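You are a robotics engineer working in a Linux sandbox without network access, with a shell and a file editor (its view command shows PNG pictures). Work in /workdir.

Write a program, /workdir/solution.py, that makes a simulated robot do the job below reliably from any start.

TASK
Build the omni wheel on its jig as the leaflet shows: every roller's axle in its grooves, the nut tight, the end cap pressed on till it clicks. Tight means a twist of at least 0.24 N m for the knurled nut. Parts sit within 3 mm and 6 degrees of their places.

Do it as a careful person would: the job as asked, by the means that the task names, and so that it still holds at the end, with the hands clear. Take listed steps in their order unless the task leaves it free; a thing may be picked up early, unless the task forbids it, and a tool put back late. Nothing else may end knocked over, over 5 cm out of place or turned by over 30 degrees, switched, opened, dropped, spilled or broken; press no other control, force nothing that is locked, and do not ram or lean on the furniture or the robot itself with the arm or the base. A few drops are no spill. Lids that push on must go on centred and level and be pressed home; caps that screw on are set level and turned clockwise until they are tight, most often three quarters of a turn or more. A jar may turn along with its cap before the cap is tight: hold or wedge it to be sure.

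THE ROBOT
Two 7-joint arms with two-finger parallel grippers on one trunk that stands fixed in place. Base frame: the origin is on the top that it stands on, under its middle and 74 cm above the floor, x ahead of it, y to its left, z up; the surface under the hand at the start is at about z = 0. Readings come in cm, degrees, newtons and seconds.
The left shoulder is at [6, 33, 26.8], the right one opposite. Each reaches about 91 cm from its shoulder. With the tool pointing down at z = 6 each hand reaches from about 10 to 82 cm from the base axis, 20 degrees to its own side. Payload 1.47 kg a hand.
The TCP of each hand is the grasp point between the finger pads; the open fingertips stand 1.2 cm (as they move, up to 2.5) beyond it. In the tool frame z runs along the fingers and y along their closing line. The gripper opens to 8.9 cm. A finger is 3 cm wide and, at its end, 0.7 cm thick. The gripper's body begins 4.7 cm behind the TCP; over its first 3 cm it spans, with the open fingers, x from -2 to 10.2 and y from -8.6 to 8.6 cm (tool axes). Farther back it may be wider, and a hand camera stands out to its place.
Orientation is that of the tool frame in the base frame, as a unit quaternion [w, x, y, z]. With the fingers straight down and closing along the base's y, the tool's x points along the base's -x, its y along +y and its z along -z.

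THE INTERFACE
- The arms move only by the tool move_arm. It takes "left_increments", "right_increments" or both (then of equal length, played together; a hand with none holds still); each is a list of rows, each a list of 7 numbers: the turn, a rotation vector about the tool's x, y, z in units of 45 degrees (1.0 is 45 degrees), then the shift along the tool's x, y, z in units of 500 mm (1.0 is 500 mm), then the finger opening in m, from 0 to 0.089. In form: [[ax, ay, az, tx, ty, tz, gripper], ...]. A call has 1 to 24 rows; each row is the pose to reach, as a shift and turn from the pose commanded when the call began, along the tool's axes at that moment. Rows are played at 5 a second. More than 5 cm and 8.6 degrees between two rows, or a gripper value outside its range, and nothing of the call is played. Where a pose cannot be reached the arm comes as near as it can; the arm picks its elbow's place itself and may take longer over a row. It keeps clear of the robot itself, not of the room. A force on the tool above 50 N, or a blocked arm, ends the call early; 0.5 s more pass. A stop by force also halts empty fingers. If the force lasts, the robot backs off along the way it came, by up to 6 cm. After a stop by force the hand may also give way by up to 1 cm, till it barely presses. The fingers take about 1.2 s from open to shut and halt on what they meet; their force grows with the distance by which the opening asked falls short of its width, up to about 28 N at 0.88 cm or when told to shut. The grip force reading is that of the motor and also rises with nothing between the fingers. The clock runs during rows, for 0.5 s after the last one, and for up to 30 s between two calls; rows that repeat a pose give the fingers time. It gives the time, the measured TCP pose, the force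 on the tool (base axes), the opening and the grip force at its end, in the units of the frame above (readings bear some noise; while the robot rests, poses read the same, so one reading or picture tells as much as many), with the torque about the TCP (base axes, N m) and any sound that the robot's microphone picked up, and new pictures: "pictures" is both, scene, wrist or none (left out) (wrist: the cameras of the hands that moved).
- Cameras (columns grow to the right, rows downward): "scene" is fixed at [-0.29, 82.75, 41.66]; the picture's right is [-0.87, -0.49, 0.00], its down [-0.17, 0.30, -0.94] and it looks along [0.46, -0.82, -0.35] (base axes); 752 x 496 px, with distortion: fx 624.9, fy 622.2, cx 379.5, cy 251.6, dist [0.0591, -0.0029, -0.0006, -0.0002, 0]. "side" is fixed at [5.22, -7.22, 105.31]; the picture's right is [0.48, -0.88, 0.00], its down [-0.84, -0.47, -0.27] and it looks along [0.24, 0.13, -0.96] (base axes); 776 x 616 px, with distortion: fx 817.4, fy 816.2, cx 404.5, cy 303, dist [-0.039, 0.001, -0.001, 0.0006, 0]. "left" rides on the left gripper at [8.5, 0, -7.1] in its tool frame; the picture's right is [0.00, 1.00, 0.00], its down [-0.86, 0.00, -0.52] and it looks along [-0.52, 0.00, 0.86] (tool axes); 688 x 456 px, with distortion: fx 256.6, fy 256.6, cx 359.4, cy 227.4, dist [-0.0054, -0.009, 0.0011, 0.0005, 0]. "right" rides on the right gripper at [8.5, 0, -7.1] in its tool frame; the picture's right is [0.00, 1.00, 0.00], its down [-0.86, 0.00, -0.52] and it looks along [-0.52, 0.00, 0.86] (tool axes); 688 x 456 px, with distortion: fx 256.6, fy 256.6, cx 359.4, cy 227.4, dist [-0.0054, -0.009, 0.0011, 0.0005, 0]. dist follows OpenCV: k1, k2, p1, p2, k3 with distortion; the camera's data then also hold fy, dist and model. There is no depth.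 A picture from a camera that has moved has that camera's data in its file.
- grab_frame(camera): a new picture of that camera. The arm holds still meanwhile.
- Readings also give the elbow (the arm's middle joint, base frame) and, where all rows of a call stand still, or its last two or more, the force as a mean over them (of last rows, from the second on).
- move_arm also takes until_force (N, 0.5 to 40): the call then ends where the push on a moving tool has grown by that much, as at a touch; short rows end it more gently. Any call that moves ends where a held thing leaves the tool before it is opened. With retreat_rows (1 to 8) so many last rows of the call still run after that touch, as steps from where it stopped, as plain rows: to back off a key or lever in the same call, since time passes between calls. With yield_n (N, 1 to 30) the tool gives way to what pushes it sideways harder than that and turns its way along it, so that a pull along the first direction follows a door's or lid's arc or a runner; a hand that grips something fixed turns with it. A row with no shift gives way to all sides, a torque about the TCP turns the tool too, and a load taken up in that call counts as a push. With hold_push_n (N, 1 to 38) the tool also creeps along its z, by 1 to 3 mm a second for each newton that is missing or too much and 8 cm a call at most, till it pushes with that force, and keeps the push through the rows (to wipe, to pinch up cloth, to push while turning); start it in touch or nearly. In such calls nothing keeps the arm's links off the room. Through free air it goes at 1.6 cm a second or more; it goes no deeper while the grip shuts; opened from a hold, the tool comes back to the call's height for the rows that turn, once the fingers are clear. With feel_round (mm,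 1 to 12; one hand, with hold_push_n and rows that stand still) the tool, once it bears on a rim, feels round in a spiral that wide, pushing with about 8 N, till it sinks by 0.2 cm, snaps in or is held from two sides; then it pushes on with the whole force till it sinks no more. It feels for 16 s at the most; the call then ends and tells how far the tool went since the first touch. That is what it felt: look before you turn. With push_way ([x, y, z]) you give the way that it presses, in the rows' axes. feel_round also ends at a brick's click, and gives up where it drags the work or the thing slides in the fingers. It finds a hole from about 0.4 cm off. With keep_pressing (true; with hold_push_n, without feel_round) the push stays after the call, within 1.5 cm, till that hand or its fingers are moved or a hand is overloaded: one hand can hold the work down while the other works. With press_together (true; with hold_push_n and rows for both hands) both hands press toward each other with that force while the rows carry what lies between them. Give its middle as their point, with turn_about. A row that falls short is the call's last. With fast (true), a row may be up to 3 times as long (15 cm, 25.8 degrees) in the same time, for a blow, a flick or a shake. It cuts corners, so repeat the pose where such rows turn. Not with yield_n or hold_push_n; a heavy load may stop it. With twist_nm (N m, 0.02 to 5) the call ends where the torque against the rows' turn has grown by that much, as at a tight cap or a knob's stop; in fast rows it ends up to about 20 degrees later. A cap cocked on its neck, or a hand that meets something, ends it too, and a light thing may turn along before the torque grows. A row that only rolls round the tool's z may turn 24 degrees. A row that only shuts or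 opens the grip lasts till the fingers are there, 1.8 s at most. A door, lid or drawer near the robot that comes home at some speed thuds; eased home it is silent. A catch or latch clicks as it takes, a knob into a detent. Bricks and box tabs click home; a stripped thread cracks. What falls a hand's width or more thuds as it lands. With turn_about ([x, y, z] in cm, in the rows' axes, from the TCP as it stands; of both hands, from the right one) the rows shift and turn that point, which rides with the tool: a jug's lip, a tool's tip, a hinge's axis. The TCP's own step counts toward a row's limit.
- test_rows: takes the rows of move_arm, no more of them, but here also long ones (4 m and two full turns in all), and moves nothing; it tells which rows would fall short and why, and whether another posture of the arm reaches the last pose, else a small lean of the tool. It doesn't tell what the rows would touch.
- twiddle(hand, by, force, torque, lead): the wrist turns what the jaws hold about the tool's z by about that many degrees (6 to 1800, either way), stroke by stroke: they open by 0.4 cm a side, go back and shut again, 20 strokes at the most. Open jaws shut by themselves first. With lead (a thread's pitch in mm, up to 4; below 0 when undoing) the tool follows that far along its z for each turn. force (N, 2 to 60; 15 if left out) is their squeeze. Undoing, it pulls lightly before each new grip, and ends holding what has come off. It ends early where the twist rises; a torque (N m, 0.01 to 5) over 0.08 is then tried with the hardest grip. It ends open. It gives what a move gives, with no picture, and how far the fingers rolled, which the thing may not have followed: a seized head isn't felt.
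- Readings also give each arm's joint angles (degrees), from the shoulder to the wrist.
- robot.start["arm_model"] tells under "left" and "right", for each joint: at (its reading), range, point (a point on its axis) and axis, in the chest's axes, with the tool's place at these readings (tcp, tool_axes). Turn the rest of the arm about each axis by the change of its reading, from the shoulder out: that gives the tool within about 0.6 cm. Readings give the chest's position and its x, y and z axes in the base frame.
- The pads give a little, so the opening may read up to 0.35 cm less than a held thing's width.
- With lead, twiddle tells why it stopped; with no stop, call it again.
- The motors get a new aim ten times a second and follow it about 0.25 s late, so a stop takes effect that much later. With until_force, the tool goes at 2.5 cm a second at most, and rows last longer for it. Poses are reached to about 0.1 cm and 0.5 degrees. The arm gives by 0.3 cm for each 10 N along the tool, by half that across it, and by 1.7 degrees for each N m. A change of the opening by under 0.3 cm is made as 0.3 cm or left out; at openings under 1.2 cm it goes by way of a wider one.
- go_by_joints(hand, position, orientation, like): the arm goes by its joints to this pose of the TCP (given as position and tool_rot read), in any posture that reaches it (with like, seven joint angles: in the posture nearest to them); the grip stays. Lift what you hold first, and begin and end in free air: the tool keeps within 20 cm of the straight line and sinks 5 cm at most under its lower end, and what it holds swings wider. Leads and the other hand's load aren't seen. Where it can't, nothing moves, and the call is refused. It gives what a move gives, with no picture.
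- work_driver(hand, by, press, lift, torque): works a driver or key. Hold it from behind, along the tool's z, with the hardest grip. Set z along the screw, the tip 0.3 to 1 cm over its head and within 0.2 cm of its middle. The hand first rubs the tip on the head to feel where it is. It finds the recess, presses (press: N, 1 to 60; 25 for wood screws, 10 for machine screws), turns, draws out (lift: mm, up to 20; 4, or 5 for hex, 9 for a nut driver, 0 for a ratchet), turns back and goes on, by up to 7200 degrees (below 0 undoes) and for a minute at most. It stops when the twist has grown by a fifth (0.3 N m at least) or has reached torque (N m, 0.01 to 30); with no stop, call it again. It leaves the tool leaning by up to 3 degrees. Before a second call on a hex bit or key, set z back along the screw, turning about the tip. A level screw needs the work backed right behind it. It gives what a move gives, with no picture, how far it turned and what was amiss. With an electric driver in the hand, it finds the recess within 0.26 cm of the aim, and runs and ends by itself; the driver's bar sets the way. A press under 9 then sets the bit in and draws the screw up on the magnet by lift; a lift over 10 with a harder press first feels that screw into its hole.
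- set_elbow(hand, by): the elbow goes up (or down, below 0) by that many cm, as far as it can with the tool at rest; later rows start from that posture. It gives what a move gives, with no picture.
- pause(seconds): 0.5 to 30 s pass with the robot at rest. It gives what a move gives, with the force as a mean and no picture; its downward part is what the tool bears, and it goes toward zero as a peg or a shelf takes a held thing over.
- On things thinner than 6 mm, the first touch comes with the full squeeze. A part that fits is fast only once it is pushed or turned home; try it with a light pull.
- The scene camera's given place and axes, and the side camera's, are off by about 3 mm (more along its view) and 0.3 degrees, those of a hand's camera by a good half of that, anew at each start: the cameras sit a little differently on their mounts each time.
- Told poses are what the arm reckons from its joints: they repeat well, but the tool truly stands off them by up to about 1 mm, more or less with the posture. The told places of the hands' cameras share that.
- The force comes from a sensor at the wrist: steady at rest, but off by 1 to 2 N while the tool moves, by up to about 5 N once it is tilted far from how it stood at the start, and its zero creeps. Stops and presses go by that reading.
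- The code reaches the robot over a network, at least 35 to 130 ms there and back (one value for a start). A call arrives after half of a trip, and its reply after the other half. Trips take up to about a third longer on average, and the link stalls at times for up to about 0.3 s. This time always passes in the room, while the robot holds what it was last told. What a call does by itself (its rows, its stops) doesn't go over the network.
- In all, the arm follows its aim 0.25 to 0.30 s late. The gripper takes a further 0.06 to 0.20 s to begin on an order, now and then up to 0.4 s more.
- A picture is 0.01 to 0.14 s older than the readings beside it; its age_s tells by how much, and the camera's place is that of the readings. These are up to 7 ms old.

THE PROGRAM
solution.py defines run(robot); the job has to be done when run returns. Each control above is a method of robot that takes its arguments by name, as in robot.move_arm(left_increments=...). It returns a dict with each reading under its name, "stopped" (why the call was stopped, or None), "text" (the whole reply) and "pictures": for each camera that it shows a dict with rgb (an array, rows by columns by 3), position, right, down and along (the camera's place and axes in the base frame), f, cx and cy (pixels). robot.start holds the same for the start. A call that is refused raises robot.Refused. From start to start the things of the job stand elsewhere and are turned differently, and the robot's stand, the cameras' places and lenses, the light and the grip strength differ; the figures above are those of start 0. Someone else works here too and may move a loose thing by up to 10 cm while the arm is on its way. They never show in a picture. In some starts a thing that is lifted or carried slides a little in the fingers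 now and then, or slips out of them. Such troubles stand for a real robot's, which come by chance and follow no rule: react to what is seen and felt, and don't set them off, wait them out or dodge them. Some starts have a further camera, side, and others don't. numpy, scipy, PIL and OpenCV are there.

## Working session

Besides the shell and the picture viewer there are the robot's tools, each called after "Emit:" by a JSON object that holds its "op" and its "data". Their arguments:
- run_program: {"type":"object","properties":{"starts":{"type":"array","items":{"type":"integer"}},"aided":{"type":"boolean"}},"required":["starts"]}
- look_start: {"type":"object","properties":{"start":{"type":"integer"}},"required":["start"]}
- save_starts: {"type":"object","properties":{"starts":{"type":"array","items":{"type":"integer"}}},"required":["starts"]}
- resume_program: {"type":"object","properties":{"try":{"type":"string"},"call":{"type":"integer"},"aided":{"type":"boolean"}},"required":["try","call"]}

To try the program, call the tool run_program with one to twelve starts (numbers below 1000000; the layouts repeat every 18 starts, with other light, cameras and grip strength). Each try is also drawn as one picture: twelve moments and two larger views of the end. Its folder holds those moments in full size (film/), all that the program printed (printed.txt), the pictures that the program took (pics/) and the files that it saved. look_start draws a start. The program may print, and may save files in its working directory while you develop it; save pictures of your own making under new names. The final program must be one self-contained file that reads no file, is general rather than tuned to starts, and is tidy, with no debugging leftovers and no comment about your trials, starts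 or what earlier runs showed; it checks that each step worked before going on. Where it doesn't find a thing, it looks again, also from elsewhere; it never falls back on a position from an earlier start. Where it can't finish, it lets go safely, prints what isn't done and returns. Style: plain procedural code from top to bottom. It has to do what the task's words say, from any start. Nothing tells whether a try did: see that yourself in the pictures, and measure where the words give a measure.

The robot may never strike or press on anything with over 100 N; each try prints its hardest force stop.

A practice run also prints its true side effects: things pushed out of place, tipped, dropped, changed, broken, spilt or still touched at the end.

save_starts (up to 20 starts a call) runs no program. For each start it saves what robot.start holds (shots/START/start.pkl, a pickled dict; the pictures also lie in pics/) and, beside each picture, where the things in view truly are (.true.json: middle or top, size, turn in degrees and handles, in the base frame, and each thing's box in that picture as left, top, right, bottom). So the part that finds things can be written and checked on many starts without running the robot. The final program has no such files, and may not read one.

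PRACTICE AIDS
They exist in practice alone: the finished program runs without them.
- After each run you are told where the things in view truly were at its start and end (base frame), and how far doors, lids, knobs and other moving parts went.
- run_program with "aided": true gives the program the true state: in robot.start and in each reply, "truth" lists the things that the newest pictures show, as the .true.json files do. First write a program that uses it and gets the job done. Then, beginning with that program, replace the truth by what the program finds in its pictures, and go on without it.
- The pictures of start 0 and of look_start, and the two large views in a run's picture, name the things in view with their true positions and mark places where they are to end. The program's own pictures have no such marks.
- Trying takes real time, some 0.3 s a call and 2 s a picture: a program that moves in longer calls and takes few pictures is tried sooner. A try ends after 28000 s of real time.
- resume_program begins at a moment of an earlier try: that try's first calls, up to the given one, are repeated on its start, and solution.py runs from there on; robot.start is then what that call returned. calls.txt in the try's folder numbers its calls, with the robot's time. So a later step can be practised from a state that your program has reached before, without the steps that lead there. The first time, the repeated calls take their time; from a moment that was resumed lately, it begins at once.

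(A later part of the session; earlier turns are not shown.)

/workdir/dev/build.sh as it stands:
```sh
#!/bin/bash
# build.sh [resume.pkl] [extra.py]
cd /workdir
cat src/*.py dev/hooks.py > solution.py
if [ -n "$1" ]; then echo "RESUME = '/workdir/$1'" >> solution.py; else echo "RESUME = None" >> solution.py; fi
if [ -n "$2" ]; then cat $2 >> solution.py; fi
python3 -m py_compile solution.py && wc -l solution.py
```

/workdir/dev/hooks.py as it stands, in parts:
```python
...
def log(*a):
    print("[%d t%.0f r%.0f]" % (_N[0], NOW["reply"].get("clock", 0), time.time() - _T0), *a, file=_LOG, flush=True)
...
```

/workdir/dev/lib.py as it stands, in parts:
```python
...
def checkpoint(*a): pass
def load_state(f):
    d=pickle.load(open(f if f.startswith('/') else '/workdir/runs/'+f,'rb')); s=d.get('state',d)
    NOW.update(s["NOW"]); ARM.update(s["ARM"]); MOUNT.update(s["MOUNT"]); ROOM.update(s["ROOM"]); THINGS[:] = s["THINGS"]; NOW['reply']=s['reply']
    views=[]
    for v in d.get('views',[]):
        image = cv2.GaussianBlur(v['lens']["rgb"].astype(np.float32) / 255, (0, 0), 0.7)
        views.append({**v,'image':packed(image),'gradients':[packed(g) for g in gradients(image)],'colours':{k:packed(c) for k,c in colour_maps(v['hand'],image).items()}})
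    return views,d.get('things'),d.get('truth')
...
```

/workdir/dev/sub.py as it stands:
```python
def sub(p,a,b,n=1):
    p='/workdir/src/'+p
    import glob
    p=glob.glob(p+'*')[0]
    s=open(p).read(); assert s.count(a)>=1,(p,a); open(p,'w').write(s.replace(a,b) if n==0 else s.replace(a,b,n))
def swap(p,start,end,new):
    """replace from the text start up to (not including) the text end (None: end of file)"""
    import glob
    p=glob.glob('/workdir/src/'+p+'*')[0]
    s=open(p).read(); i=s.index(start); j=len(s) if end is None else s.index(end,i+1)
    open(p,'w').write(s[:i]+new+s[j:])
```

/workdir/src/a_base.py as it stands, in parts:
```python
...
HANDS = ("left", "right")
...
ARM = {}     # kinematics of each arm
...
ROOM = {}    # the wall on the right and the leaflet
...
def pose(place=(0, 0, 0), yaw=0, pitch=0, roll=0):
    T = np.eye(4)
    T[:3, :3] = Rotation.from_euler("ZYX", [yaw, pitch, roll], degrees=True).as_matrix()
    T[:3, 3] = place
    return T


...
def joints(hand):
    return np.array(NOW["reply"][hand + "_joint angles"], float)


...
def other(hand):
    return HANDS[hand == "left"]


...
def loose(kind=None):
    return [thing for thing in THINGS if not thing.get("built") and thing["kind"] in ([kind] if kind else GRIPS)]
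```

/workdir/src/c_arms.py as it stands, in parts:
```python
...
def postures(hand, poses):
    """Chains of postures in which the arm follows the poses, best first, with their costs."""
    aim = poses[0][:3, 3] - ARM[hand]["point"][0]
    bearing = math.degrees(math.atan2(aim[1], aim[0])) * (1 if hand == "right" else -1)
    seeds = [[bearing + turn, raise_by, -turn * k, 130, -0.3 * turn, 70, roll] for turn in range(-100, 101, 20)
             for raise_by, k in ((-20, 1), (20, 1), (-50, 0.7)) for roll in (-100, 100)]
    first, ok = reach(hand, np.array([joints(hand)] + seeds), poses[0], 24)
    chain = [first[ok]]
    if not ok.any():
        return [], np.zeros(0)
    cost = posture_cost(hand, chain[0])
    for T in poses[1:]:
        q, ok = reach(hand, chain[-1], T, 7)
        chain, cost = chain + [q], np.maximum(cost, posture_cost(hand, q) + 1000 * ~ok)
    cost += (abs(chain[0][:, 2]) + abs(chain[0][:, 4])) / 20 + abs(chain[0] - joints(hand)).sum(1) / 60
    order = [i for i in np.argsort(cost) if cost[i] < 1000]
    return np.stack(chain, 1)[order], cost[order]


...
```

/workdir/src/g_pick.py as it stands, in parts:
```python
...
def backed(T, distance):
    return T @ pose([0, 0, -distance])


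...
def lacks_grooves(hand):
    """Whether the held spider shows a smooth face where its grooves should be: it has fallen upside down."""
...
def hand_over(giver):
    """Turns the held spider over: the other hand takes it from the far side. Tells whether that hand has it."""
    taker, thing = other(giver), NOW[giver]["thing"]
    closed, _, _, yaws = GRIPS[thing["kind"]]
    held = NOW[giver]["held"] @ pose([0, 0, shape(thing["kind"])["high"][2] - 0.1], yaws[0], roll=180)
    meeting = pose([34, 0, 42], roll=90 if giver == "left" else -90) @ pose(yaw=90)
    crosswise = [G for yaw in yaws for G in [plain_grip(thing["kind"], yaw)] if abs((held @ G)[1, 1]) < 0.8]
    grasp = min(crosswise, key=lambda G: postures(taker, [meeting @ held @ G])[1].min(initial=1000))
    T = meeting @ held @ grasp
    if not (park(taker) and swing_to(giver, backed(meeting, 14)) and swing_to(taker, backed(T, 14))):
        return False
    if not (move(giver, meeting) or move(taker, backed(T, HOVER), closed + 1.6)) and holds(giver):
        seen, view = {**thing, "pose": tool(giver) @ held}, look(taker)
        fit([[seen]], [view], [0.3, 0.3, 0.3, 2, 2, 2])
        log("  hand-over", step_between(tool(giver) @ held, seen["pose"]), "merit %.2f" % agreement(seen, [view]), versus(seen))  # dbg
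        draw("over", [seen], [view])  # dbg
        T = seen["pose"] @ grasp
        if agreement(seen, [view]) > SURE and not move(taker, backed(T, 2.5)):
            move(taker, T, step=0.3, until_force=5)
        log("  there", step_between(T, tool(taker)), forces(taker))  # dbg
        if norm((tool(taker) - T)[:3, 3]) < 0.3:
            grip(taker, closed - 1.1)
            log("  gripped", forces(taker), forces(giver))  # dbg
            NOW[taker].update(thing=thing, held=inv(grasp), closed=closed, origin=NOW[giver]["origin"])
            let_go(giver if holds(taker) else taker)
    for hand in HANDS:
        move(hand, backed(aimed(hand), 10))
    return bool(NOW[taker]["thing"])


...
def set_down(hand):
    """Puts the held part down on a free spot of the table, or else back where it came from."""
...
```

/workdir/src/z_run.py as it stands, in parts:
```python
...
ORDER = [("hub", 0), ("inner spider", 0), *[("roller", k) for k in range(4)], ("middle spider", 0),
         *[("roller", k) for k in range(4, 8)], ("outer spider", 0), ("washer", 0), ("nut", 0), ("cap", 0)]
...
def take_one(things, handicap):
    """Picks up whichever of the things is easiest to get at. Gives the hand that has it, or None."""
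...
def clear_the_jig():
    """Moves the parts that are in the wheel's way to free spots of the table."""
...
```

Emit:
{"op": "run_program", "data": {"starts": [246], "aided": true}}

```text
start 246: the program ran to its end; ended at 517 s after 795 calls; force stops 0; side effects: none; picture: runs/047_start246/film.png
truly, at the start (base frame, cm): drive hub middle [40.7, 8.3, 4.5], turned -174.0 degrees; inner spider middle [20.0, -20.6, 0.8], turned -17.0 degrees; middle spider middle [40.3, -9.8, 1.5], turned -91.0 degrees; outer spider middle [44.0, -31.6, 0.5], turned 163.0 degrees; clamp washer middle [44.3, 28.6, 1.2], turned -77.0 degrees; roller middle [24.5, 32.9, 2.0], turned -90.0 degrees; roller middle [24.5, 28.3, 2.0], turned -90.0 degrees; roller middle [9.6, 2.7, 1.4], turned 101.0 degrees; roller middle [23.4, 16.2, 1.7], turned 177.0 degrees; roller middle [33.5, 33.6, 2.0], turned -94.0 degrees; roller middle [31.6, 13.2, 1.4], turned -44.0 degrees; roller middle [19.9, 7.9, 1.4], turned 4.0 degrees; roller middle [26.3, -5.0, 1.4], turned 10.0 degrees; knurled nut middle [12.5, 10.6, 0.7], turned -125.0 degrees; end cap middle [40.1, 0.4, 0.8], turned 145.0 degrees; leaflet middle [58.4, 5.5, 13.3], turned -90.0 degrees
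truly, at the end (base frame, cm): drive hub middle [40.7, 8.3, 4.5], turned -174.0 degrees; inner spider middle [28.0, -21.0, 0.8], turned 90.0 degrees; middle spider middle [36.0, -7.9, 1.5], turned -135.0 degrees; outer spider middle [44.0, -31.6, 0.5], turned 163.0 degrees; clamp washer middle [44.3, 28.6, 1.2], turned -77.0 degrees; roller middle [24.5, 32.9, 2.0], turned -90.0 degrees; roller middle [24.5, 28.3, 2.0], turned -90.0 degrees; roller middle [9.6, 2.7, 1.4], turned 101.0 degrees; roller middle [23.4, 16.2, 1.7], turned 177.0 degrees; roller middle [33.5, 33.6, 2.0], turned -94.0 degrees; roller middle [31.6, 13.2, 1.4], turned -44.0 degrees; roller middle [19.9, 7.9, 1.4], turned 4.0 degrees; roller middle [26.3, -5.0, 1.4], turned 10.0 degrees; knurled nut middle [12.5, 10.6, 0.7], turned -125.0 degrees; end cap middle [40.1, 0.4, 0.8], turned 145.0 degrees; roller holder middle [33.1, 26.7, 1.1], turned -94.0 degrees
Stopped: done
Not built in: hub, inner spider, roller, roller, roller, roller, middle spider, roller, roller, roller, roller, outer spider, washer, nut, cap
```

```bash
cd /workdir; sed -n '/^\[[5-9][0-9] /,$p' runs/047_start246/log.txt | cut -c1-330 | awk 'NR<60' ; wc -l runs/047_start246/log.txt
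```

```text
[50 t127 r127] go over: making room left 25 0
[50 t127 r127] travel: detour left [  39.1  -48.2  -27.1  133.8  -19.8   91.2 -159.9]
[51 t129 r128] go over: making room left 25 0
[51 t129 r129] plan inner spider (19.95 -20.62 -0.00 y73.3 t0.0) cost 45 left (array([ 0. , -0. ,  2.8]), array([-90.,   0.,   0.]), 6.44, '')
[51 t129 r129] go over: making room left 25 0
[51 t129 r130] travel: detour left [  55.8  -13.5   -1.4  119.2   -0.6   74.6 -125.4]
[52 t132 r131]       aim left [-0.05  0.14 -0.01 -0.46 -0.34 -0.11]
[52 t132 r131] go over: making room left 25 0
[52 t132 r131] travel: detour left [  38.8  -49.   -27.2  134.3  -19.9   90.8 -160.4]
[53 t134 r133] go over: making room left 25 0
[53 t134 r134] plan inner spider (19.95 -20.62 -0.00 y73.3 t0.0) cost 74 right (array([-0.1, -0. ,  3.7]), array([-0., 28.,  0.]), 5.58, 'POOR')
[57 t141 r139] pick (19.95 -20.62 -0.00 y73.3 t0.0) -> (19.95 -20.57 0.00 y73.3 t0.0) merit 0.83 | true-est [ 0.05 -0.03 -0.03] dyaw -0.3 tilt 0
[60 t146 r142] gripped F [-0.3, 0.6, 0.1] M [-0.07, -0.04, 0.05] w 4.00 20.7 [ 0.03 -0.01  0.02  0.2  -0.02 -0.03]
[60 t146 r143]   low way [ 32. -22.   0.] 0.6
[65 t156 r152]       move_arm stopped=stopped in row 10 (right hand): the force on the tool changed by as much as was asked; the commanded pose now lies on the row's line, as far along as the tool got | stopped in row 10 (right hand): the force on the tool changed by as much as was asked; the commanded pose now lies on the row's
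[65 t156 r152]   set down [ 0.04 -0.    0.01 -0.08 -0.03 -0.01] F [-0.3, 0.4, -0.1] M [-0.07, -0.07, 0.05] w 4.00
[68 t160 r154] plan inner spider (32.00 -22.00 0.00 y73.3 t0.0) cost 11 right (array([0. , 0. , 2.8]), array([0., 0., 0.]), 6.44, '')
[72 t165 r158] pick (32.00 -22.00 0.00 y73.3 t0.0) -> (31.98 -22.02 0.00 y73.3 t0.0) merit 0.85 | true-est [ 0.02  0.02 -0.03] dyaw -0.3 tilt 0
[75 t170 r161] gripped F [-0.3, 0.2, 0.3] M [-0.05, -0.05, -0.01] w 4.80 21.2 [-0.   -0.03  0.02  0.02  0.16  0.05]
[78 t173 r165]   grip [ 0.04  0.02 -0.01  0.09 -0.15  0.02] merit 0.85 0 | true-est [ 0.08 -0.04  0.  ] dyaw -0.3 tilt 0
[78 t173 r165]   grooves 0.89 of 36
[78 t173 r165] lacks False
[80 t180 r174]       NOTE posture go_by_joints left [  88.   -63.4  -76.   128.8 -145.7  -51.7   -8.3] gap 10.6 asked [  68.  -90.  -60.  156.   15.   45. -163.]
[83 t183 r178]   hand-over [ 0.09 -0.05  0.02 -0.44  0.03  0.23] merit 0.68 | true-est [-0.09  0.12 -0.  ] dyaw 7.4 tilt 90
[85 t186 r182]   there [ 0.    0.04  0.03 -0.02 -0.05 -0.19] F [0.2, 1.5, -0.5] M [-0.04, 0.01, -0.03] w 6.40
[86 t188 r184]   gripped F [-0.1, 1.6, -0.9] M [-0.09, 0.04, 0.0] w 4.80 F [-0.1, -0.4, 0.1] M [-0.11, 0.0, -0.03] w 4.80
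[91 t195 r192] handed True
[91 t195 r192]   spot [ 32. -22.   0.] cost 9
[92 t198 r195] go over: making room left 25 0
[93 t200 r198]       REFUSED go_by_joints it found no way there; nothing moved
[94 t202 r200]       REFUSED go_by_joints it found no way there; nothing moved
[95 t203 r201]       REFUSED go_by_joints it found no way there; nothing moved
[96 t204 r202]       REFUSED go_by_joints it found no way there; nothing moved
[97 t204 r203]       REFUSED go_by_joints it found no way there; nothing moved
[97 t204 r203] travel: detour left [  93.   -63.9  -75.7  131.2 -143.4  -44.7  -10.6]
[97 t204 r204]       REFUSED go_by_joints it found no way there; nothing moved
[97 t204 r204]       REFUSED go_by_joints it found no way there; nothing moved
[97 t204 r204]       REFUSED go_by_joints it found no way there; nothing moved
[97 t204 r204]       REFUSED go_by_joints it found no way there; nothing moved
[97 t204 r204] go over: making room left 20 20
[98 t206 r206]       REFUSED go_by_joints it found no way there; nothing moved
[99 t207 r207]       REFUSED go_by_joints it found no way there; nothing moved
[100 t208 r208]       REFUSED go_by_joints it found no way there; nothing moved
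[101 t209 r209]       REFUSED go_by_joints it found no way there; nothing moved
[102 t210 r210]       REFUSED go_by_joints it found no way there; nothing moved
[102 t210 r210] travel: detour left [  93.   -63.9  -75.8  131.2 -143.4  -44.7  -10.6]
[102 t210 r210]       REFUSED go_by_joints it found no way there; nothing moved
[102 t210 r211]       REFUSED go_by_joints it found no way there; nothing moved
[102 t210 r211]       REFUSED go_by_joints it found no way there; nothing moved
[102 t210 r211]       REFUSED go_by_joints it found no way there; nothing moved
[102 t210 r211] go over: making room left 25 25
[103 t211 r212]       REFUSED go_by_joints it found no way there; nothing moved
[104 t212 r212]       REFUSED go_by_joints it found no way there; nothing moved
[105 t213 r213]       REFUSED go_by_joints it found no way there; nothing moved
[106 t214 r214]       REFUSED go_by_joints it found no way there; nothing moved
[107 t214 r215]       REFUSED go_by_joints it found no way there; nothing moved
[107 t214 r215]   spot [ 32. -22.   0.] cost 9
[107 t214 r215] go over: making room left 25 0
[108 t217 r217]       REFUSED go_by_joints it found no way there; nothing moved
645 runs/047_start246/log.txt
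```

View /workdir/runs/047_start246/film.png

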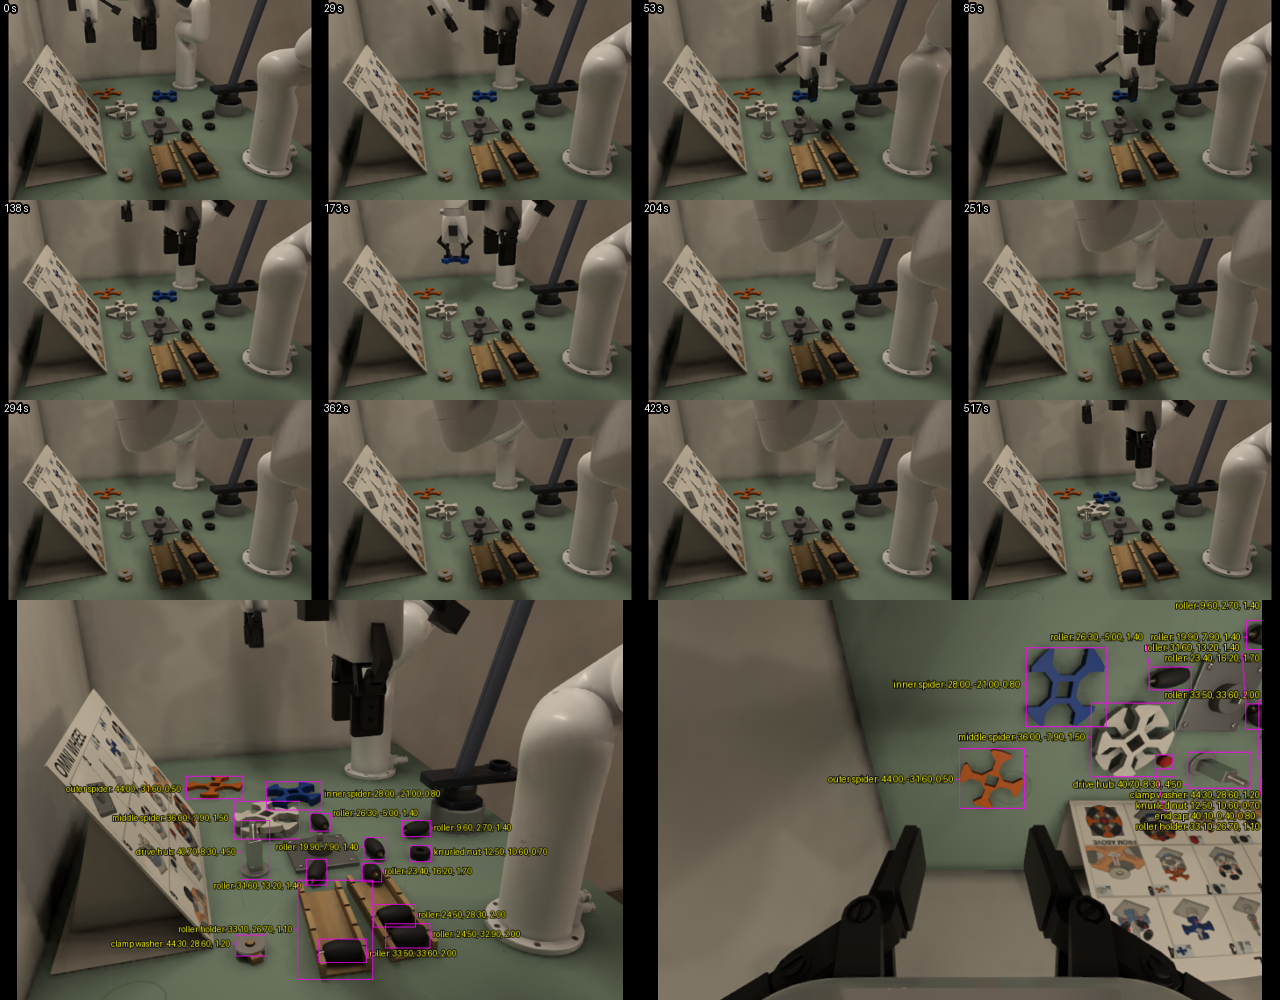

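```bash
cd /workdir && grep -v "REFUSED\|making room\|detour\|spot \[" runs/047_start246/log.txt | cut -c1-250 | tail -32; grep -n "" runs/047_start246/joints.txt | awk '$1+0>=50' | sed -n '5,22p;' | cut -c1-120; tail -45 runs/047_start246/joints.txt; python3 - <<'EOF'
exec(open('/workdir/dev/lib.py').read())
load_state('045_start237/d125_pick.pkl')
print(ARM['left']['range'],ARM['right']['range'])
EOF
```

```text
[65 t156 r152]       move_arm stopped=stopped in row 10 (right hand): the force on the tool changed by as much as was asked; the commanded pose now lies on the row's line, as far along as the tool got | stopped in row 10 (right hand): the force on th
[65 t156 r152]   set down [ 0.04 -0.    0.01 -0.08 -0.03 -0.01] F [-0.3, 0.4, -0.1] M [-0.07, -0.07, 0.05] w 4.00
[68 t160 r154] plan inner spider (32.00 -22.00 0.00 y73.3 t0.0) cost 11 right (array([0. , 0. , 2.8]), array([0., 0., 0.]), 6.44, '')
[72 t165 r158] pick (32.00 -22.00 0.00 y73.3 t0.0) -> (31.98 -22.02 0.00 y73.3 t0.0) merit 0.85 | true-est [ 0.02  0.02 -0.03] dyaw -0.3 tilt 0
[75 t170 r161] gripped F [-0.3, 0.2, 0.3] M [-0.05, -0.05, -0.01] w 4.80 21.2 [-0.   -0.03  0.02  0.02  0.16  0.05]
[78 t173 r165]   grip [ 0.04  0.02 -0.01  0.09 -0.15  0.02] merit 0.85 0 | true-est [ 0.08 -0.04  0.  ] dyaw -0.3 tilt 0
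[78 t173 r165]   grooves 0.89 of 36
[78 t173 r165] lacks False
[80 t180 r174]       NOTE posture go_by_joints left [  88.   -63.4  -76.   128.8 -145.7  -51.7   -8.3] gap 10.6 asked [  68.  -90.  -60.  156.   15.   45. -163.]
[83 t183 r178]   hand-over [ 0.09 -0.05  0.02 -0.44  0.03  0.23] merit 0.68 | true-est [-0.09  0.12 -0.  ] dyaw 7.4 tilt 90
[85 t186 r182]   there [ 0.    0.04  0.03 -0.02 -0.05 -0.19] F [0.2, 1.5, -0.5] M [-0.04, 0.01, -0.03] w 6.40
[86 t188 r184]   gripped F [-0.1, 1.6, -0.9] M [-0.09, 0.04, 0.0] w 4.80 F [-0.1, -0.4, 0.1] M [-0.11, 0.0, -0.03] w 4.80
[91 t195 r192] handed True
[336 t447 r483]   grip [-0.03 -0.01  0.04 -0.07 -0.04  0.04] merit 0.69 0 | true-est [-0.02  0.09 -0.06] dyaw -0.1 tilt 180
[338 t453 r487]       move_arm stopped=stopped in row 12 (left hand): the force on the tool changed by as much as was asked; the commanded pose now lies on the row's line, as far along as the tool got | stopped in row 12 (left hand): the force on the
[338 t453 r487]   set down [ 0.05 -0.07  0.01 -0.04 -0.18  0.13] F [0.0, 1.3, 0.6] M [-0.33, -0.05, -0.05] w 4.80
[341 t457 r489] checkpoint flipped
[341 t457 r490] plan middle spider (40.30 -9.86 0.00 y-0.8 t0.0) cost 8 left (array([ 0. , -0. ,  3.8]), array([135.,   0.,   0.]), 6.44, '')
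[345 t462 r493] pick (40.30 -9.86 0.00 y-0.8 t0.0) -> (40.27 -9.81 0.00 y-0.7 t0.0) merit 0.81 | true-est [0.03 0.01 0.04] dyaw -0.3 tilt 0
[348 t467 r496] gripped F [-0.3, 1.1, -0.1] M [-0.15, -0.04, -0.01] w 4.80 21.1 [-0.01  0.    0.02  0.06 -0.15  0.05]
[351 t470 r500]   grip [-0.02  0.01 -0.04 -0.08 -0.14  0.02] merit 0.77 0 | true-est [0.05 0.01 0.04] dyaw -0.3 tilt 0
[351 t470 r500]   grooves 0.97 of 34
[351 t470 r500] lacks False
[352 t474 r503]       NOTE posture go_by_joints left [  47.3  -54.1  -43.9  153.3   62.6   62.7 -107.1] gap 10.6 asked [ 76. -91. -60. 159.  10.  34. -69.]
[356 t478 r508]   hand-over [-0.05 -0.34 -0.05  0.8  -0.05 -0.5 ] merit 0.49 | true-est [0.01 0.4  0.02] dyaw 0.6 tilt 90
[358 t482 r510]   there [ 0.02 -0.04  0.03 -0.36 -0.08 -0.12] F [-0.3, 0.1, 0.8] M [-0.14, 0.03, -0.04] w 6.43
[359 t484 r512]   gripped F [-0.1, -0.3, 1.5] M [-0.14, 0.08, -0.06] w 4.80 F [-0.2, 1.6, -2.9] M [0.0, -0.03, -0.03] w 4.80
[364 t490 r517] handed True
[368 t501 r531]   grip [0.03 0.03 0.01 0.1  0.71 0.07] merit 0.46 0 | true-est [ 0.01  0.03 -0.39] dyaw -45.0 tilt 179
[370 t509 r538]       move_arm stopped=stopped in row 5 (right hand): the force on the tool changed by as much as was asked; the commanded pose now lies on the row's line, as far along as the tool got | stopped in row 5 (right hand): the force on the
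[370 t509 r538]   set down [ 0.03  0.06  0.42  0.05 -0.03  0.  ] F [-0.7, 0.0, 0.7] M [0.07, 0.02, 0.02] w 4.80
[373 t513 r540] checkpoint flipped
54:69 move_arm right 1.6 -18.9 33.2 137.9 -8.1 79.2 141.1 gap 10.6 off 0 
55:70 go_by_joints right 21.3 -36.8 1.4 153.9 1.1 63.0 128.6 gap 3.8 off 1 
56:71 move_arm right 20.2 -21.6 3.2 165.0 2.1 36.8 128.1 gap 6.8 off 0 
57:73 move_arm right 19.7 -14.7 3.6 166.3 2.1 28.6 128.0 gap 8.1 off 0 
58:74 move_arm right 19.3 -8.4 3.9 166.8 1.8 21.7 128.2 gap 7.8 off 0 
59:75 move_arm right 19.3 -8.4 3.9 166.9 1.8 21.7 128.2 gap 7.7 off 0 
60:76 move_arm right 19.5 -16.1 4.0 166.3 2.4 29.9 127.9 gap 7.9 off 0 
61:77 move_arm right 20.3 -36.9 2.3 154.0 1.6 63.1 128.1 gap 4.1 off 0 
62:79 go_by_joints right -12.3 -34.4 -2.0 150.9 82.5 101.8 62.9 gap 9.7 off 2 
63:80 go_by_joints left 88.0 -63.4 -76.0 128.8 -145.7 -51.7 -8.3 gap 10.6 off 161 
64:81 move_arm right -2.5 -34.7 18.5 149.9 104.9 82.9 63.7 gap 10.5 off 0 
65:82 move_arm left 99.4 -63.4 -75.3 131.7 -141.3 -38.1 -12.0 gap 10.6 off 0 
66:84 move_arm left 104.8 -64.3 -75.9 132.2 -139.4 -32.8 -14.4 gap 10.6 off 0 
67:85 move_arm left 109.1 -64.6 -76.3 131.9 -138.0 -28.9 -16.0 gap 10.6 off 0 
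68:86 move_arm left 109.1 -64.6 -76.3 131.9 -137.9 -28.9 -15.9 gap 10.6 off 0 
69:87 move_arm right -2.5 -34.5 18.5 149.8 105.0 82.8 63.6 gap 10.4 off 0 
70:88 move_arm right -3.5 -35.4 15.4 150.9 102.0 85.5 63.8 gap 10.3 off 0 
71:89 move_arm right -3.1 -37.6 14.2 146.9 100.8 85.0 70.1 gap 10.1 off 0 
326 go_by_joints right -37.6 -45.2 21.6 134.3 15.0 88.9 157.7 gap 9.0 off 1 
327 go_by_joints right -37.6 -45.2 21.6 134.3 15.0 88.9 157.7 gap 9.0 off 1 
328 go_by_joints right -37.6 -45.2 21.6 134.3 15.0 88.9 157.7 gap 9.0 off 1 
329 go_by_joints right -37.6 -45.2 21.6 134.3 15.0 88.9 157.7 gap 9.0 off 1 
330 go_by_joints right -37.6 -45.2 21.6 134.3 15.0 88.9 157.7 gap 9.0 off 1 
331 go_by_joints right -37.6 -45.2 21.6 134.3 15.0 88.9 157.7 gap 9.0 off 1 
332 go_by_joints right -37.6 -45.2 21.6 134.3 15.0 88.9 157.7 gap 9.0 off 1 
333 go_by_joints right -36.9 -46.9 5.4 91.4 24.0 98.6 159.6 gap 6.2 off 1 
334 go_by_joints left 70.4 23.2 -3.0 90.9 1.3 66.1 -22.8 gap 9.8 off 0 
335 move_arm left 69.2 32.1 -1.6 99.4 1.0 48.7 -22.6 gap 9.9 off 0 
337 move_arm left 68.9 36.0 -1.2 100.0 0.8 44.2 -22.5 gap 8.4 off 0 
338 move_arm left 70.2 36.6 -2.6 100.3 2.1 43.1 -23.3 gap 7.7 off 0 
339 move_arm left 70.2 36.5 -2.6 100.4 2.0 43.0 -23.2 gap 7.8 off 0 
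340 move_arm left 70.1 34.3 -2.5 100.3 1.8 45.3 -23.1 gap 9.8 off 0 
341 move_arm left 69.9 30.4 -2.3 99.4 1.3 50.1 -22.7 gap 9.9 off 0 
342 move_arm left 69.0 22.9 -1.4 91.4 0.4 65.5 -22.2 gap 9.9 off 0 
343 go_by_joints left 52.3 16.3 -1.1 101.0 0.2 62.6 5.5 gap 10.6 off 1 
344 move_arm left 51.7 24.1 -0.3 108.3 0.0 47.5 5.7 gap 10.6 off 0 
346 move_arm left 51.5 27.0 -0.2 109.5 -0.1 43.3 5.7 gap 10.6 off 0 
347 move_arm left 51.4 29.8 0.0 109.9 -0.2 40.2 5.8 gap 8.8 off 0 
348 move_arm left 51.4 29.8 0.0 109.9 -0.2 40.2 5.8 gap 8.8 off 0 
349 move_arm left 51.2 26.5 0.1 109.4 -0.3 44.1 5.9 gap 10.6 off 0 
350 move_arm left 50.5 16.2 1.0 101.1 -0.5 62.7 6.0 gap 10.6 off 0 
352 go_by_joints left 47.3 -54.1 -43.9 153.3 62.6 62.7 -107.1 gap 10.6 off 53 
353 go_by_joints right -28.0 -30.2 1.8 147.9 78.0 113.7 104.6 gap 5.1 off 1 
354 move_arm left 64.4 -39.5 -32.1 148.7 90.7 47.4 -121.0 gap 10.6 off 0 
355 move_arm right -20.9 -36.6 12.0 152.2 91.5 103.3 108.3 gap 10.6 off 0 
357 move_arm right -19.5 -38.7 16.2 153.7 97.0 100.2 108.8 gap 10.5 off 0 
358 move_arm right -17.3 -38.9 19.7 153.2 101.2 96.6 109.3 gap 10.6 off 0 
359 move_arm right -17.3 -38.9 19.7 153.2 101.2 96.6 109.4 gap 10.6 off 0 
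360 move_arm left 64.3 -39.6 -32.1 148.7 90.6 47.5 -121.0 gap 10.6 off 0 
361 move_arm left 62.9 -42.7 -33.7 150.3 86.3 48.1 -118.8 gap 10.6 off 0 
362 move_arm left 61.4 -44.1 -30.1 146.5 83.5 47.3 -111.4 gap 10.6 off 0 
363 move_arm left 50.3 -54.7 -38.5 149.8 65.2 58.8 -102.1 gap 10.6 off 0 
364 move_arm right -25.7 -34.4 6.0 151.7 84.0 109.6 105.9 gap 8.6 off 0 
365 go_by_joints left 39.4 -48.5 -27.3 133.8 -20.0 91.3 -160.1 gap 10.6 off 0 
366 go_by_joints right 37.9 -13.3 1.8 135.9 0.4 57.1 84.3 gap 8.9 off 2 
367 move_arm right 37.0 -0.4 2.8 144.4 0.0 35.9 84.8 gap 10.6 off 0 
369 move_arm right 36.7 6.1 2.9 145.1 0.2 29.1 84.4 gap 9.3 off 0 
370 move_arm right 36.6 6.4 3.0 145.1 0.7 28.7 83.9 gap 9.2 off 0 
371 move_arm right 36.5 6.2 2.9 145.3 0.7 28.7 83.8 gap 9.2 off 0 
372 move_arm right 36.4 2.8 3.1 144.9 0.9 32.4 83.6 gap 10.6 off 0 
373 move_arm right 36.2 -3.1 3.3 143.3 1.2 39.8 83.4 gap 10.6 off 0 
374 move_arm right 35.6 -13.2 3.7 135.6 1.7 57.7 83.1 gap 9.1 off 0 
375 go_by_joints right -30.1 -43.5 17.0 134.6 11.6 87.7 162.2 gap 8.6 off 1 
[[-175. -116. -175.   -3. -175.  -95. -175.]
 [ 175.  118.  175.  181.  175.  178.  175.]] [[-175. -116. -175.   -3. -175.  -95. -175.]
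 [ 175.  118.  175.  181.  175.  178.  175.]]
```

```bash
cd /workdir && cat runs/04[045]_*/joints.txt runs/036_*/joints.txt | awk '$2=="go_by_joints"{b=int(($5+200)/10)*10-200; n[b]++; if($14>25) o[b]++} END{for(k in n) print k,n[k],o[k]+0}' | sort -n; cat > dev/t31.py <<'EOF'
exec(open('/workdir/dev/lib.py').read())
load_state('047_start246/d078_grooves.pkl')
ROOM['leaflet']=pose([43,0,0])
for x,z in ((34,42),(40,42),(44,44)):
  for hand in HANDS:
    s=1 if hand=='left' else -1
    for roll in (0,90,180,270):
        T=pose([x,0,z],0,0,90*s)@pose(yaw=roll)
        ch,c=postures(hand,[backed(T,14),T])
        k=np.argmin(abs(ch[:,0,2]))
        print(x,z,hand,roll,ch[0,0].round(),round(c[0],1),'|',ch[k,0].round(),round(c[k],1))
EOF
python3 dev/t31.py
```

```text
-90 4 0
-80 10 0
-70 25 1
-60 24 0
-50 884 0
-40 308 0
-30 262 0
-20 849 0
-10 622 0
0 316 0
10 133 0
20 98 0
30 41 0
40 30 0
50 19 0
60 1 0
34 42 left 0 [ 22. -40. -28. 152.  74.  83. -24.] 9.8 | [-14. -34.  -1. 151.  83. 103. -28.] 10.1
34 42 left 90 [  15.  -38.  -22.  151.   76.   87. -115.] 8.3 | [ -14.  -34.   -1.  151.   83.  103. -117.] 8.6
34 42 left 180 [  75.  -90.  -59.  158.   13.   35. -161.] 9.3 | [-17. -34.   2. 151.  84. 105. 152.] 13.4
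34 42 left 270 [ 22. -40. -28. 152.  74.  83.  66.] 11.3 | [-14. -34.  -1. 151.  83. 103.  63.] 11.6
34 42 right 0 [-14. -34.  -1. 151.  83. 103. -28.] 9.5 | [-14. -34.  -1. 151.  83. 103. -28.] 9.5
34 42 right 90 [-14. -34.  -1. 151.  83. 103.  63.] 8.0 | [-14. -34.  -1. 151.  83. 103.  63.] 8.0
34 42 right 180 [ -5. -34.  -8. 151.  81.  98. 153.] 7.4 | [-17. -34.   2. 151.  84. 105. 152.] 7.5
34 42 right 270 [ -14.  -34.   -1.  151.   83.  103. -118.] 11.0 | [ -14.  -34.   -1.  151.   83.  103. -118.] 11.0
40 42 left 0 [ 14. -23. -22. 141.  80.  91. -29.] 10.0 | [ -9. -21.  -2. 141.  84.  99. -30.] 10.1
40 42 left 90 [  11.  -23.  -19.  141.   80.   92. -119.] 8.5 | [ -10.  -21.   -1.  141.   84.  100. -120.] 8.6
40 42 left 180 [  86.  -89.  -65.  148.    4.   35. -159.] 7.2 | [ -6. -21.  -4. 141.  83.  98. 150.] 13.1
40 42 left 270 [ 19. -24. -26. 141.  79.  89.  61.] 11.5 | [-12. -21.  -0. 141.  84. 100.  60.] 11.6
40 42 right 0 [ -9. -21.  -2. 141.  84.  99. -30.] 10.0 | [ -9. -21.  -2. 141.  84.  99. -30.] 10.0
40 42 right 90 [-12. -21.  -0. 141.  84. 100.  60.] 8.4 | [-12. -21.  -0. 141.  84. 100.  60.] 8.4
40 42 right 180 [ -7. -21.  -4. 141.  83.  98. 150.] 7.7 | [ -7. -21.  -4. 141.  83.  98. 150.] 7.7
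40 42 right 270 [ -10.  -21.   -1.  141.   84.  100. -120.] 11.4 | [ -10.  -21.   -1.  141.   84.  100. -120.] 11.4
44 44 left 0 [ 95. -90. -66. 139.  -3.  36.  27.] 10.1 | [-10. -14.  -0. 132.  85.  99. -28.] 10.2
44 44 left 90 [   8.  -15.  -16.  132.   83.   95. -117.] 8.7 | [ -10.  -14.    0.  132.   85.   99. -118.] 8.7
44 44 left 180 [  94.  -87.  -66.  139.    1.   36. -157.] 7.0 | [ -8. -14.  -2. 132.  85.  99. 152.] 13.2
44 44 left 270 [ 95. -89. -66. 139.  -2.  36. 116.] 11.6 | [-15. -14.   4. 132.  86. 100.  62.] 12.1
44 44 right 0 [-10. -14.  -0. 132.  85.  99. -28.] 10.1 | [-10. -14.  -0. 132.  85.  99. -28.] 10.1
44 44 right 90 [ -4. -14.  -5. 132.  84.  98.  62.] 8.8 | [-15. -14.   4. 132.  86. 100.  62.] 9.0
44 44 right 180 [ -8. -14.  -2. 132.  85.  99. 152.] 8.0 | [ -8. -14.  -2. 132.  85.  99. 152.] 8.0
44 44 right 270 [ -10.  -14.    0.  132.   85.   99. -118.] 11.7 | [ -10.  -14.    0.  132.   85.   99. -118.] 11.7
```

```bash
cd /workdir && cat > /tmp/e.py <<'EOF'
exec(open('dev/sub.py').read())
sub('c_', '''    cost += (abs(chain[0][:, 2]) + abs(chain[0][:, 4])) / 20 + abs(chain[0] - joints(hand)).sum(1) / 60
''', '''    cost += (abs(chain[0][:, 2]) + abs(chain[0][:, 4])) / 20 + abs(chain[0] - joints(hand)).sum(1) / 60
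    cost += np.maximum(0, -60 - chain[0][:, 1]) / 3  # the upper arm far back
''')
sub('g_', 'pose([34, 0, 42], roll', 'pose([38, 0, 42], roll')
EOF
python3 /tmp/e.py; cat > dev/x_flip.py <<'EOF'

_call2 = call
def call(name, **a):
    if time.time() - _T0 > 2000: raise SystemExit
    return _call2(name, **a)
_build_wheel = build_wheel
def build_wheel():
    clear_the_jig()
    for kind in ("inner spider", "middle spider"):
        for _ in range(8):
            hand = take_one(loose(kind), {})
            if hand: break
        log("lacks", lacks_grooves(hand))
        ok = hand_over(hand)
        log("handed", ok)
        if not ok: raise RuntimeError("no hand-over")
        set_down(other(hand))
        checkpoint("flipped")
    ORDER[7:] = []
    ORDER[2:6] = ORDER[2:3]
    _build_wheel()
EOF
dev/build.sh "" dev/x_flip.py; python3 - <<'EOF'
import cv2,glob,numpy as np
ims=[]
for n in ['126_left','129_left','138_left','140_left','149_left','160_left','162_left','171_left','173_left','175_left','180_left','182_left','193_left','205_right','207_right']:
    im=cv2.imread(f'/workdir/runs/046_start310/pics/{n}.png'); im=(255*(im/255.)**.7).astype(np.uint8); im=cv2.resize(im,None,fx=.7,fy=.7);cv2.putText(im,n,(3,18),0,.6,(0,0,255),2); ims.append(im)
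cv2.imwrite('/workdir/pics/a.png',np.vstack([np.hstack(ims[k:k+3]) for k in range(0,15,3)]))
EOF
```

```text
2022 solution.py
```

Emit:
{"op": "run_program", "data": {"starts": [247,248,249,250], "aided": true}}

```text
start 247: the program ran to its end; ended at 414 s after 305 calls; force stops 0; side effects: none; picture: runs/048_start247/film.png
truly, at the start (base frame, cm): drive hub middle [36.6, -0.7, 4.5], turned -62.0 degrees; inner spider middle [5.9, -16.6, 0.8], turned 46.0 degrees; middle spider middle [34.2, -14.2, 1.5], turned -91.0 degrees; outer spider middle [43.4, -31.9, 0.5], turned -126.0 degrees; clamp washer middle [39.1, 17.1, 1.2], turned -74.0 degrees; roller middle [21.0, 26.7, 2.0], turned -88.0 degrees; roller middle [21.2, 22.1, 2.0], turned -88.0 degrees; roller middle [12.2, 7.2, 1.4], turned -101.0 degrees; roller middle [21.5, 12.9, 2.0], turned -88.0 degrees; roller middle [30.9, 28.7, 2.0], turned -93.0 degrees; roller middle [9.0, 18.9, 1.4], turned 137.0 degrees; roller middle [16.0, 2.1, 1.4], turned 91.0 degrees; roller middle [19.2, -12.1, 1.4], turned -87.0 degrees; knurled nut middle [40.2, 29.9, 0.7], turned -126.0 degrees; end cap middle [9.3, -2.9, 0.8], turned -63.0 degrees; washer rest middle [39.1, 17.1, 0.9], turned -74.0 degrees
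truly, at the end (base frame, cm): drive hub middle [36.6, -0.7, 4.5], turned -62.0 degrees; inner spider middle [-3.1, -12.4, 0.8], turned 55.0 degrees; middle spider middle [34.2, -14.2, 1.5], turned -91.0 degrees; outer spider middle [43.4, -31.9, 0.5], turned -126.0 degrees; clamp washer middle [39.1, 17.1, 1.2], turned -74.0 degrees; roller middle [21.0, 26.7, 2.0], turned -88.0 degrees; roller middle [21.2, 22.1, 2.0], turned -88.0 degrees; roller middle [12.2, 7.2, 1.4], turned -101.0 degrees; roller middle [21.5, 12.9, 2.0], turned -88.0 degrees; roller middle [30.9, 28.7, 2.0], turned -93.0 degrees; roller middle [9.0, 18.9, 1.4], turned 137.0 degrees; roller middle [37.0, 6.8, 1.4], turned 90.0 degrees; roller middle [19.2, -12.1, 1.4], turned -87.0 degrees; knurled nut middle [40.2, 29.9, 0.7], turned -126.0 degrees; end cap middle [9.3, -2.9, 0.8], turned -63.0 degrees; roller holder middle [30.5, 21.8, 1.1], turned -93.0 degrees
Stopped: no hand-over
Not built in: hub, inner spider, roller, roller, roller, roller, middle spider, roller, roller, roller, roller, outer spider, washer, nut, cap

start 248: the program ran to its end; ended at 585 s after 322 calls; force stops 0; side effects: none; picture: runs/048_start248/film.png
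truly, at the start (base frame, cm): drive hub middle [44.6, 9.2, 4.5], turned -99.0 degrees; inner spider middle [15.1, -9.8, 0.8], turned -54.0 degrees; middle spider middle [39.8, -12.8, 1.5], turned -90.0 degrees; outer spider middle [22.5, -34.6, 0.5], turned -39.0 degrees; clamp washer middle [44.3, 26.2, 1.2], turned -107.0 degrees; roller middle [24.4, 37.3, 2.0], turned -96.0 degrees; roller middle [24.0, 32.7, 2.0], turned -96.0 degrees; roller middle [38.6, 9.4, 1.4], turned -7.0 degrees; roller middle [23.1, 23.6, 2.0], turned -96.0 degrees; roller middle [20.7, 10.9, 1.4], turned 31.0 degrees; roller middle [13.7, 18.9, 1.4], turned -103.0 degrees; roller middle [36.0, 19.2, 1.9], turned 14.0 degrees; roller middle [13.9, 8.0, 1.4], turned 49.0 degrees; knurled nut middle [43.7, 36.9, 0.7], turned -71.0 degrees; end cap middle [42.0, -1.3, 0.8], turned 70.0 degrees; roller holder middle [34.5, 27.2, 1.1], turned -80.0 degrees
truly, at the end (base frame, cm): drive hub middle [29.0, 5.5, 7.3], turned -91.0 degrees; inner spider middle [29.0, 5.5, 4.2], turned -91.0 degrees; middle spider middle [29.0, 5.5, 6.5], turned 89.0 degrees; outer spider middle [22.5, -34.6, 0.5], turned -39.0 degrees; clamp washer middle [44.3, 26.2, 1.2], turned -107.0 degrees; roller middle [24.4, 37.3, 2.0], turned -96.0 degrees; roller middle [24.0, 32.7, 2.0], turned -96.0 degrees; roller middle [28.9, -16.7, 1.4], turned -89.0 degrees; roller middle [23.1, 23.6, 2.0], turned -96.0 degrees; roller middle [33.8, 5.5, 4.9], turned 179.0 degrees; roller middle [13.7, 18.9, 1.4], turned -103.0 degrees; roller middle [36.0, 19.2, 1.9], turned 14.0 degrees; roller middle [13.9, 8.0, 1.4], turned 49.0 degrees; knurled nut middle [43.7, 36.9, 0.7], turned -71.0 degrees; end cap middle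 [42.0, -1.3, 0.8], turned 70.0 degrees; roller holder middle [34.5, 27.2, 1.1], turned -80.0 degrees
The middle spider has slipped out of the fingers; looking for it.
The inner spider is upside down; turning it over.
The middle spider is upside down; turning it over.
The wheel is built.

start 249: the program ran to its end; ended at 572 s after 306 calls; force stops 0; side effects: none; picture: runs/048_start249/film.png
truly, at the start (base frame, cm): drive hub middle [38.4, 13.6, 4.5], turned -82.0 degrees; inner spider middle [18.1, -17.2, 0.8], turned -76.0 degrees; middle spider middle [34.2, -14.0, 1.5], turned -92.0 degrees; outer spider middle [22.9, -36.9, 0.5], turned -141.0 degrees; clamp washer middle [38.3, 20.9, 1.2], turned -95.0 degrees; roller middle [4.9, 13.6, 1.4], turned 8.0 degrees; roller middle [19.5, 23.3, 2.0], turned -90.0 degrees; roller middle [18.8, 2.2, 2.2], turned 162.0 degrees; roller middle [11.4, -6.1, 1.4], turned -131.0 degrees; roller middle [27.7, 27.7, 2.0], turned -82.0 degrees; roller middle [28.4, 23.2, 2.0], turned -82.0 degrees; roller middle [29.0, 18.6, 2.0], turned -82.0 degrees; roller middle [29.3, 9.8, 1.4], turned 20.0 degrees; knurled nut middle [39.9, 31.2, 0.7], turned -94.0 degrees; end cap middle [36.2, -0.9, 0.8], turned -38.0 degrees; leaflet middle [53.2, -1.1, 13.3], turned -89.0 degrees
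truly, at the end (base frame, cm): drive hub middle [24.0, 0.5, 7.3], turned -91.0 degrees; inner spider middle [24.1, 0.4, 4.2], turned -1.0 degrees; middle spider middle [24.0, 0.4, 6.5], turned -91.0 degrees; outer spider middle [22.9, -36.9, 0.5], turned -141.0 degrees; clamp washer middle [38.3, 20.9, 1.2], turned -95.0 degrees; roller middle [4.9, 13.6, 1.4], turned 8.0 degrees; roller middle [19.5, 23.3, 2.0], turned -90.0 degrees; roller middle [38.1, 6.3, 1.4], turned 89.0 degrees; roller middle [24.1, 5.3, 4.9], turned -90.0 degrees; roller middle [27.7, 27.7, 2.0], turned -82.0 degrees; roller middle [28.4, 23.2, 2.0], turned -82.0 degrees; roller middle [29.0, 18.6, 2.0], turned -82.0 degrees; roller middle [39.0, -4.9, 1.4], turned 90.0 degrees; knurled nut middle [39.9, 31.2, 0.7], turned -94.0 degrees; end cap middle [36.2, -0.9, 0.8], turned -38.0 degrees; roller holder middle [28.7, 20.9, 1.1], turned -82.0 degrees
The inner spider is upside down; turning it over.
The middle spider is upside down; turning it over.
The wheel is built.

start 250: the program ran to its end; ended at 602 s after 333 calls; force stops 0; side effects: none; picture: runs/048_start250/film.png
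truly, at the start (base frame, cm): drive hub middle [37.0, 12.9, 4.5], turned -85.0 degrees; inner spider middle [19.7, -15.9, 0.8], turned -66.0 degrees; middle spider middle [35.5, -14.5, 1.5], turned -90.0 degrees; outer spider middle [22.3, -35.9, 0.5], turned -163.0 degrees; clamp washer middle [37.0, 21.6, 1.2], turned -113.0 degrees; roller middle [2.9, 14.6, 1.4], turned -24.0 degrees; roller middle [20.6, 24.2, 2.0], turned -86.0 degrees; roller middle [20.9, 19.6, 2.0], turned -86.0 degrees; roller middle [28.8, -3.6, 2.2], turned 134.0 degrees; roller middle [38.6, 0.4, 1.4], turned 166.0 degrees; roller middle [21.4, 4.0, 2.2], turned 155.0 degrees; roller middle [12.2, 12.5, 1.4], turned 163.0 degrees; roller middle [28.5, 7.8, 1.5], turned 166.0 degrees; knurled nut middle [44.1, 29.6, 0.7], turned -100.0 degrees; end cap middle [40.2, 7.2, 0.8], turned -40.0 degrees; leaflet middle [53.2, -3.7, 13.3], turned -90.0 degrees
truly, at the end (base frame, cm): drive hub middle [24.0, 0.5, 7.3], turned -88.0 degrees; inner spider middle [24.0, 0.5, 4.2], turned -178.0 degrees; middle spider middle [24.1, 0.5, 6.5], turned 92.0 degrees; outer spider middle [22.3, -35.9, 0.5], turned -163.0 degrees; clamp washer middle [37.0, 21.6, 1.2], turned -113.0 degrees; roller middle [2.9, 14.6, 1.4], turned -24.0 degrees; roller middle [20.6, 24.2, 2.0], turned -86.0 degrees; roller middle [20.9, 19.6, 2.0], turned -86.0 degrees; roller middle [24.3, -4.3, 4.9], turned 92.0 degrees; roller middle [38.6, 0.4, 1.4], turned 166.0 degrees; roller middle [29.0, -24.0, 1.4], turned -90.0 degrees; roller middle [12.2, 12.5, 1.4], turned 163.0 degrees; roller middle [39.9, -5.8, 1.4], turned -88.0 degrees; knurled nut middle [44.1, 29.6, 0.7], turned -100.0 degrees; end cap middle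 [40.2, 7.2, 0.8], turned -40.0 degrees; washer rest middle [37.0, 21.6, 0.9], turned -113.0 degrees
The inner spider is upside down; turning it over.
The middle spider is upside down; turning it over.
The wheel is built.
```

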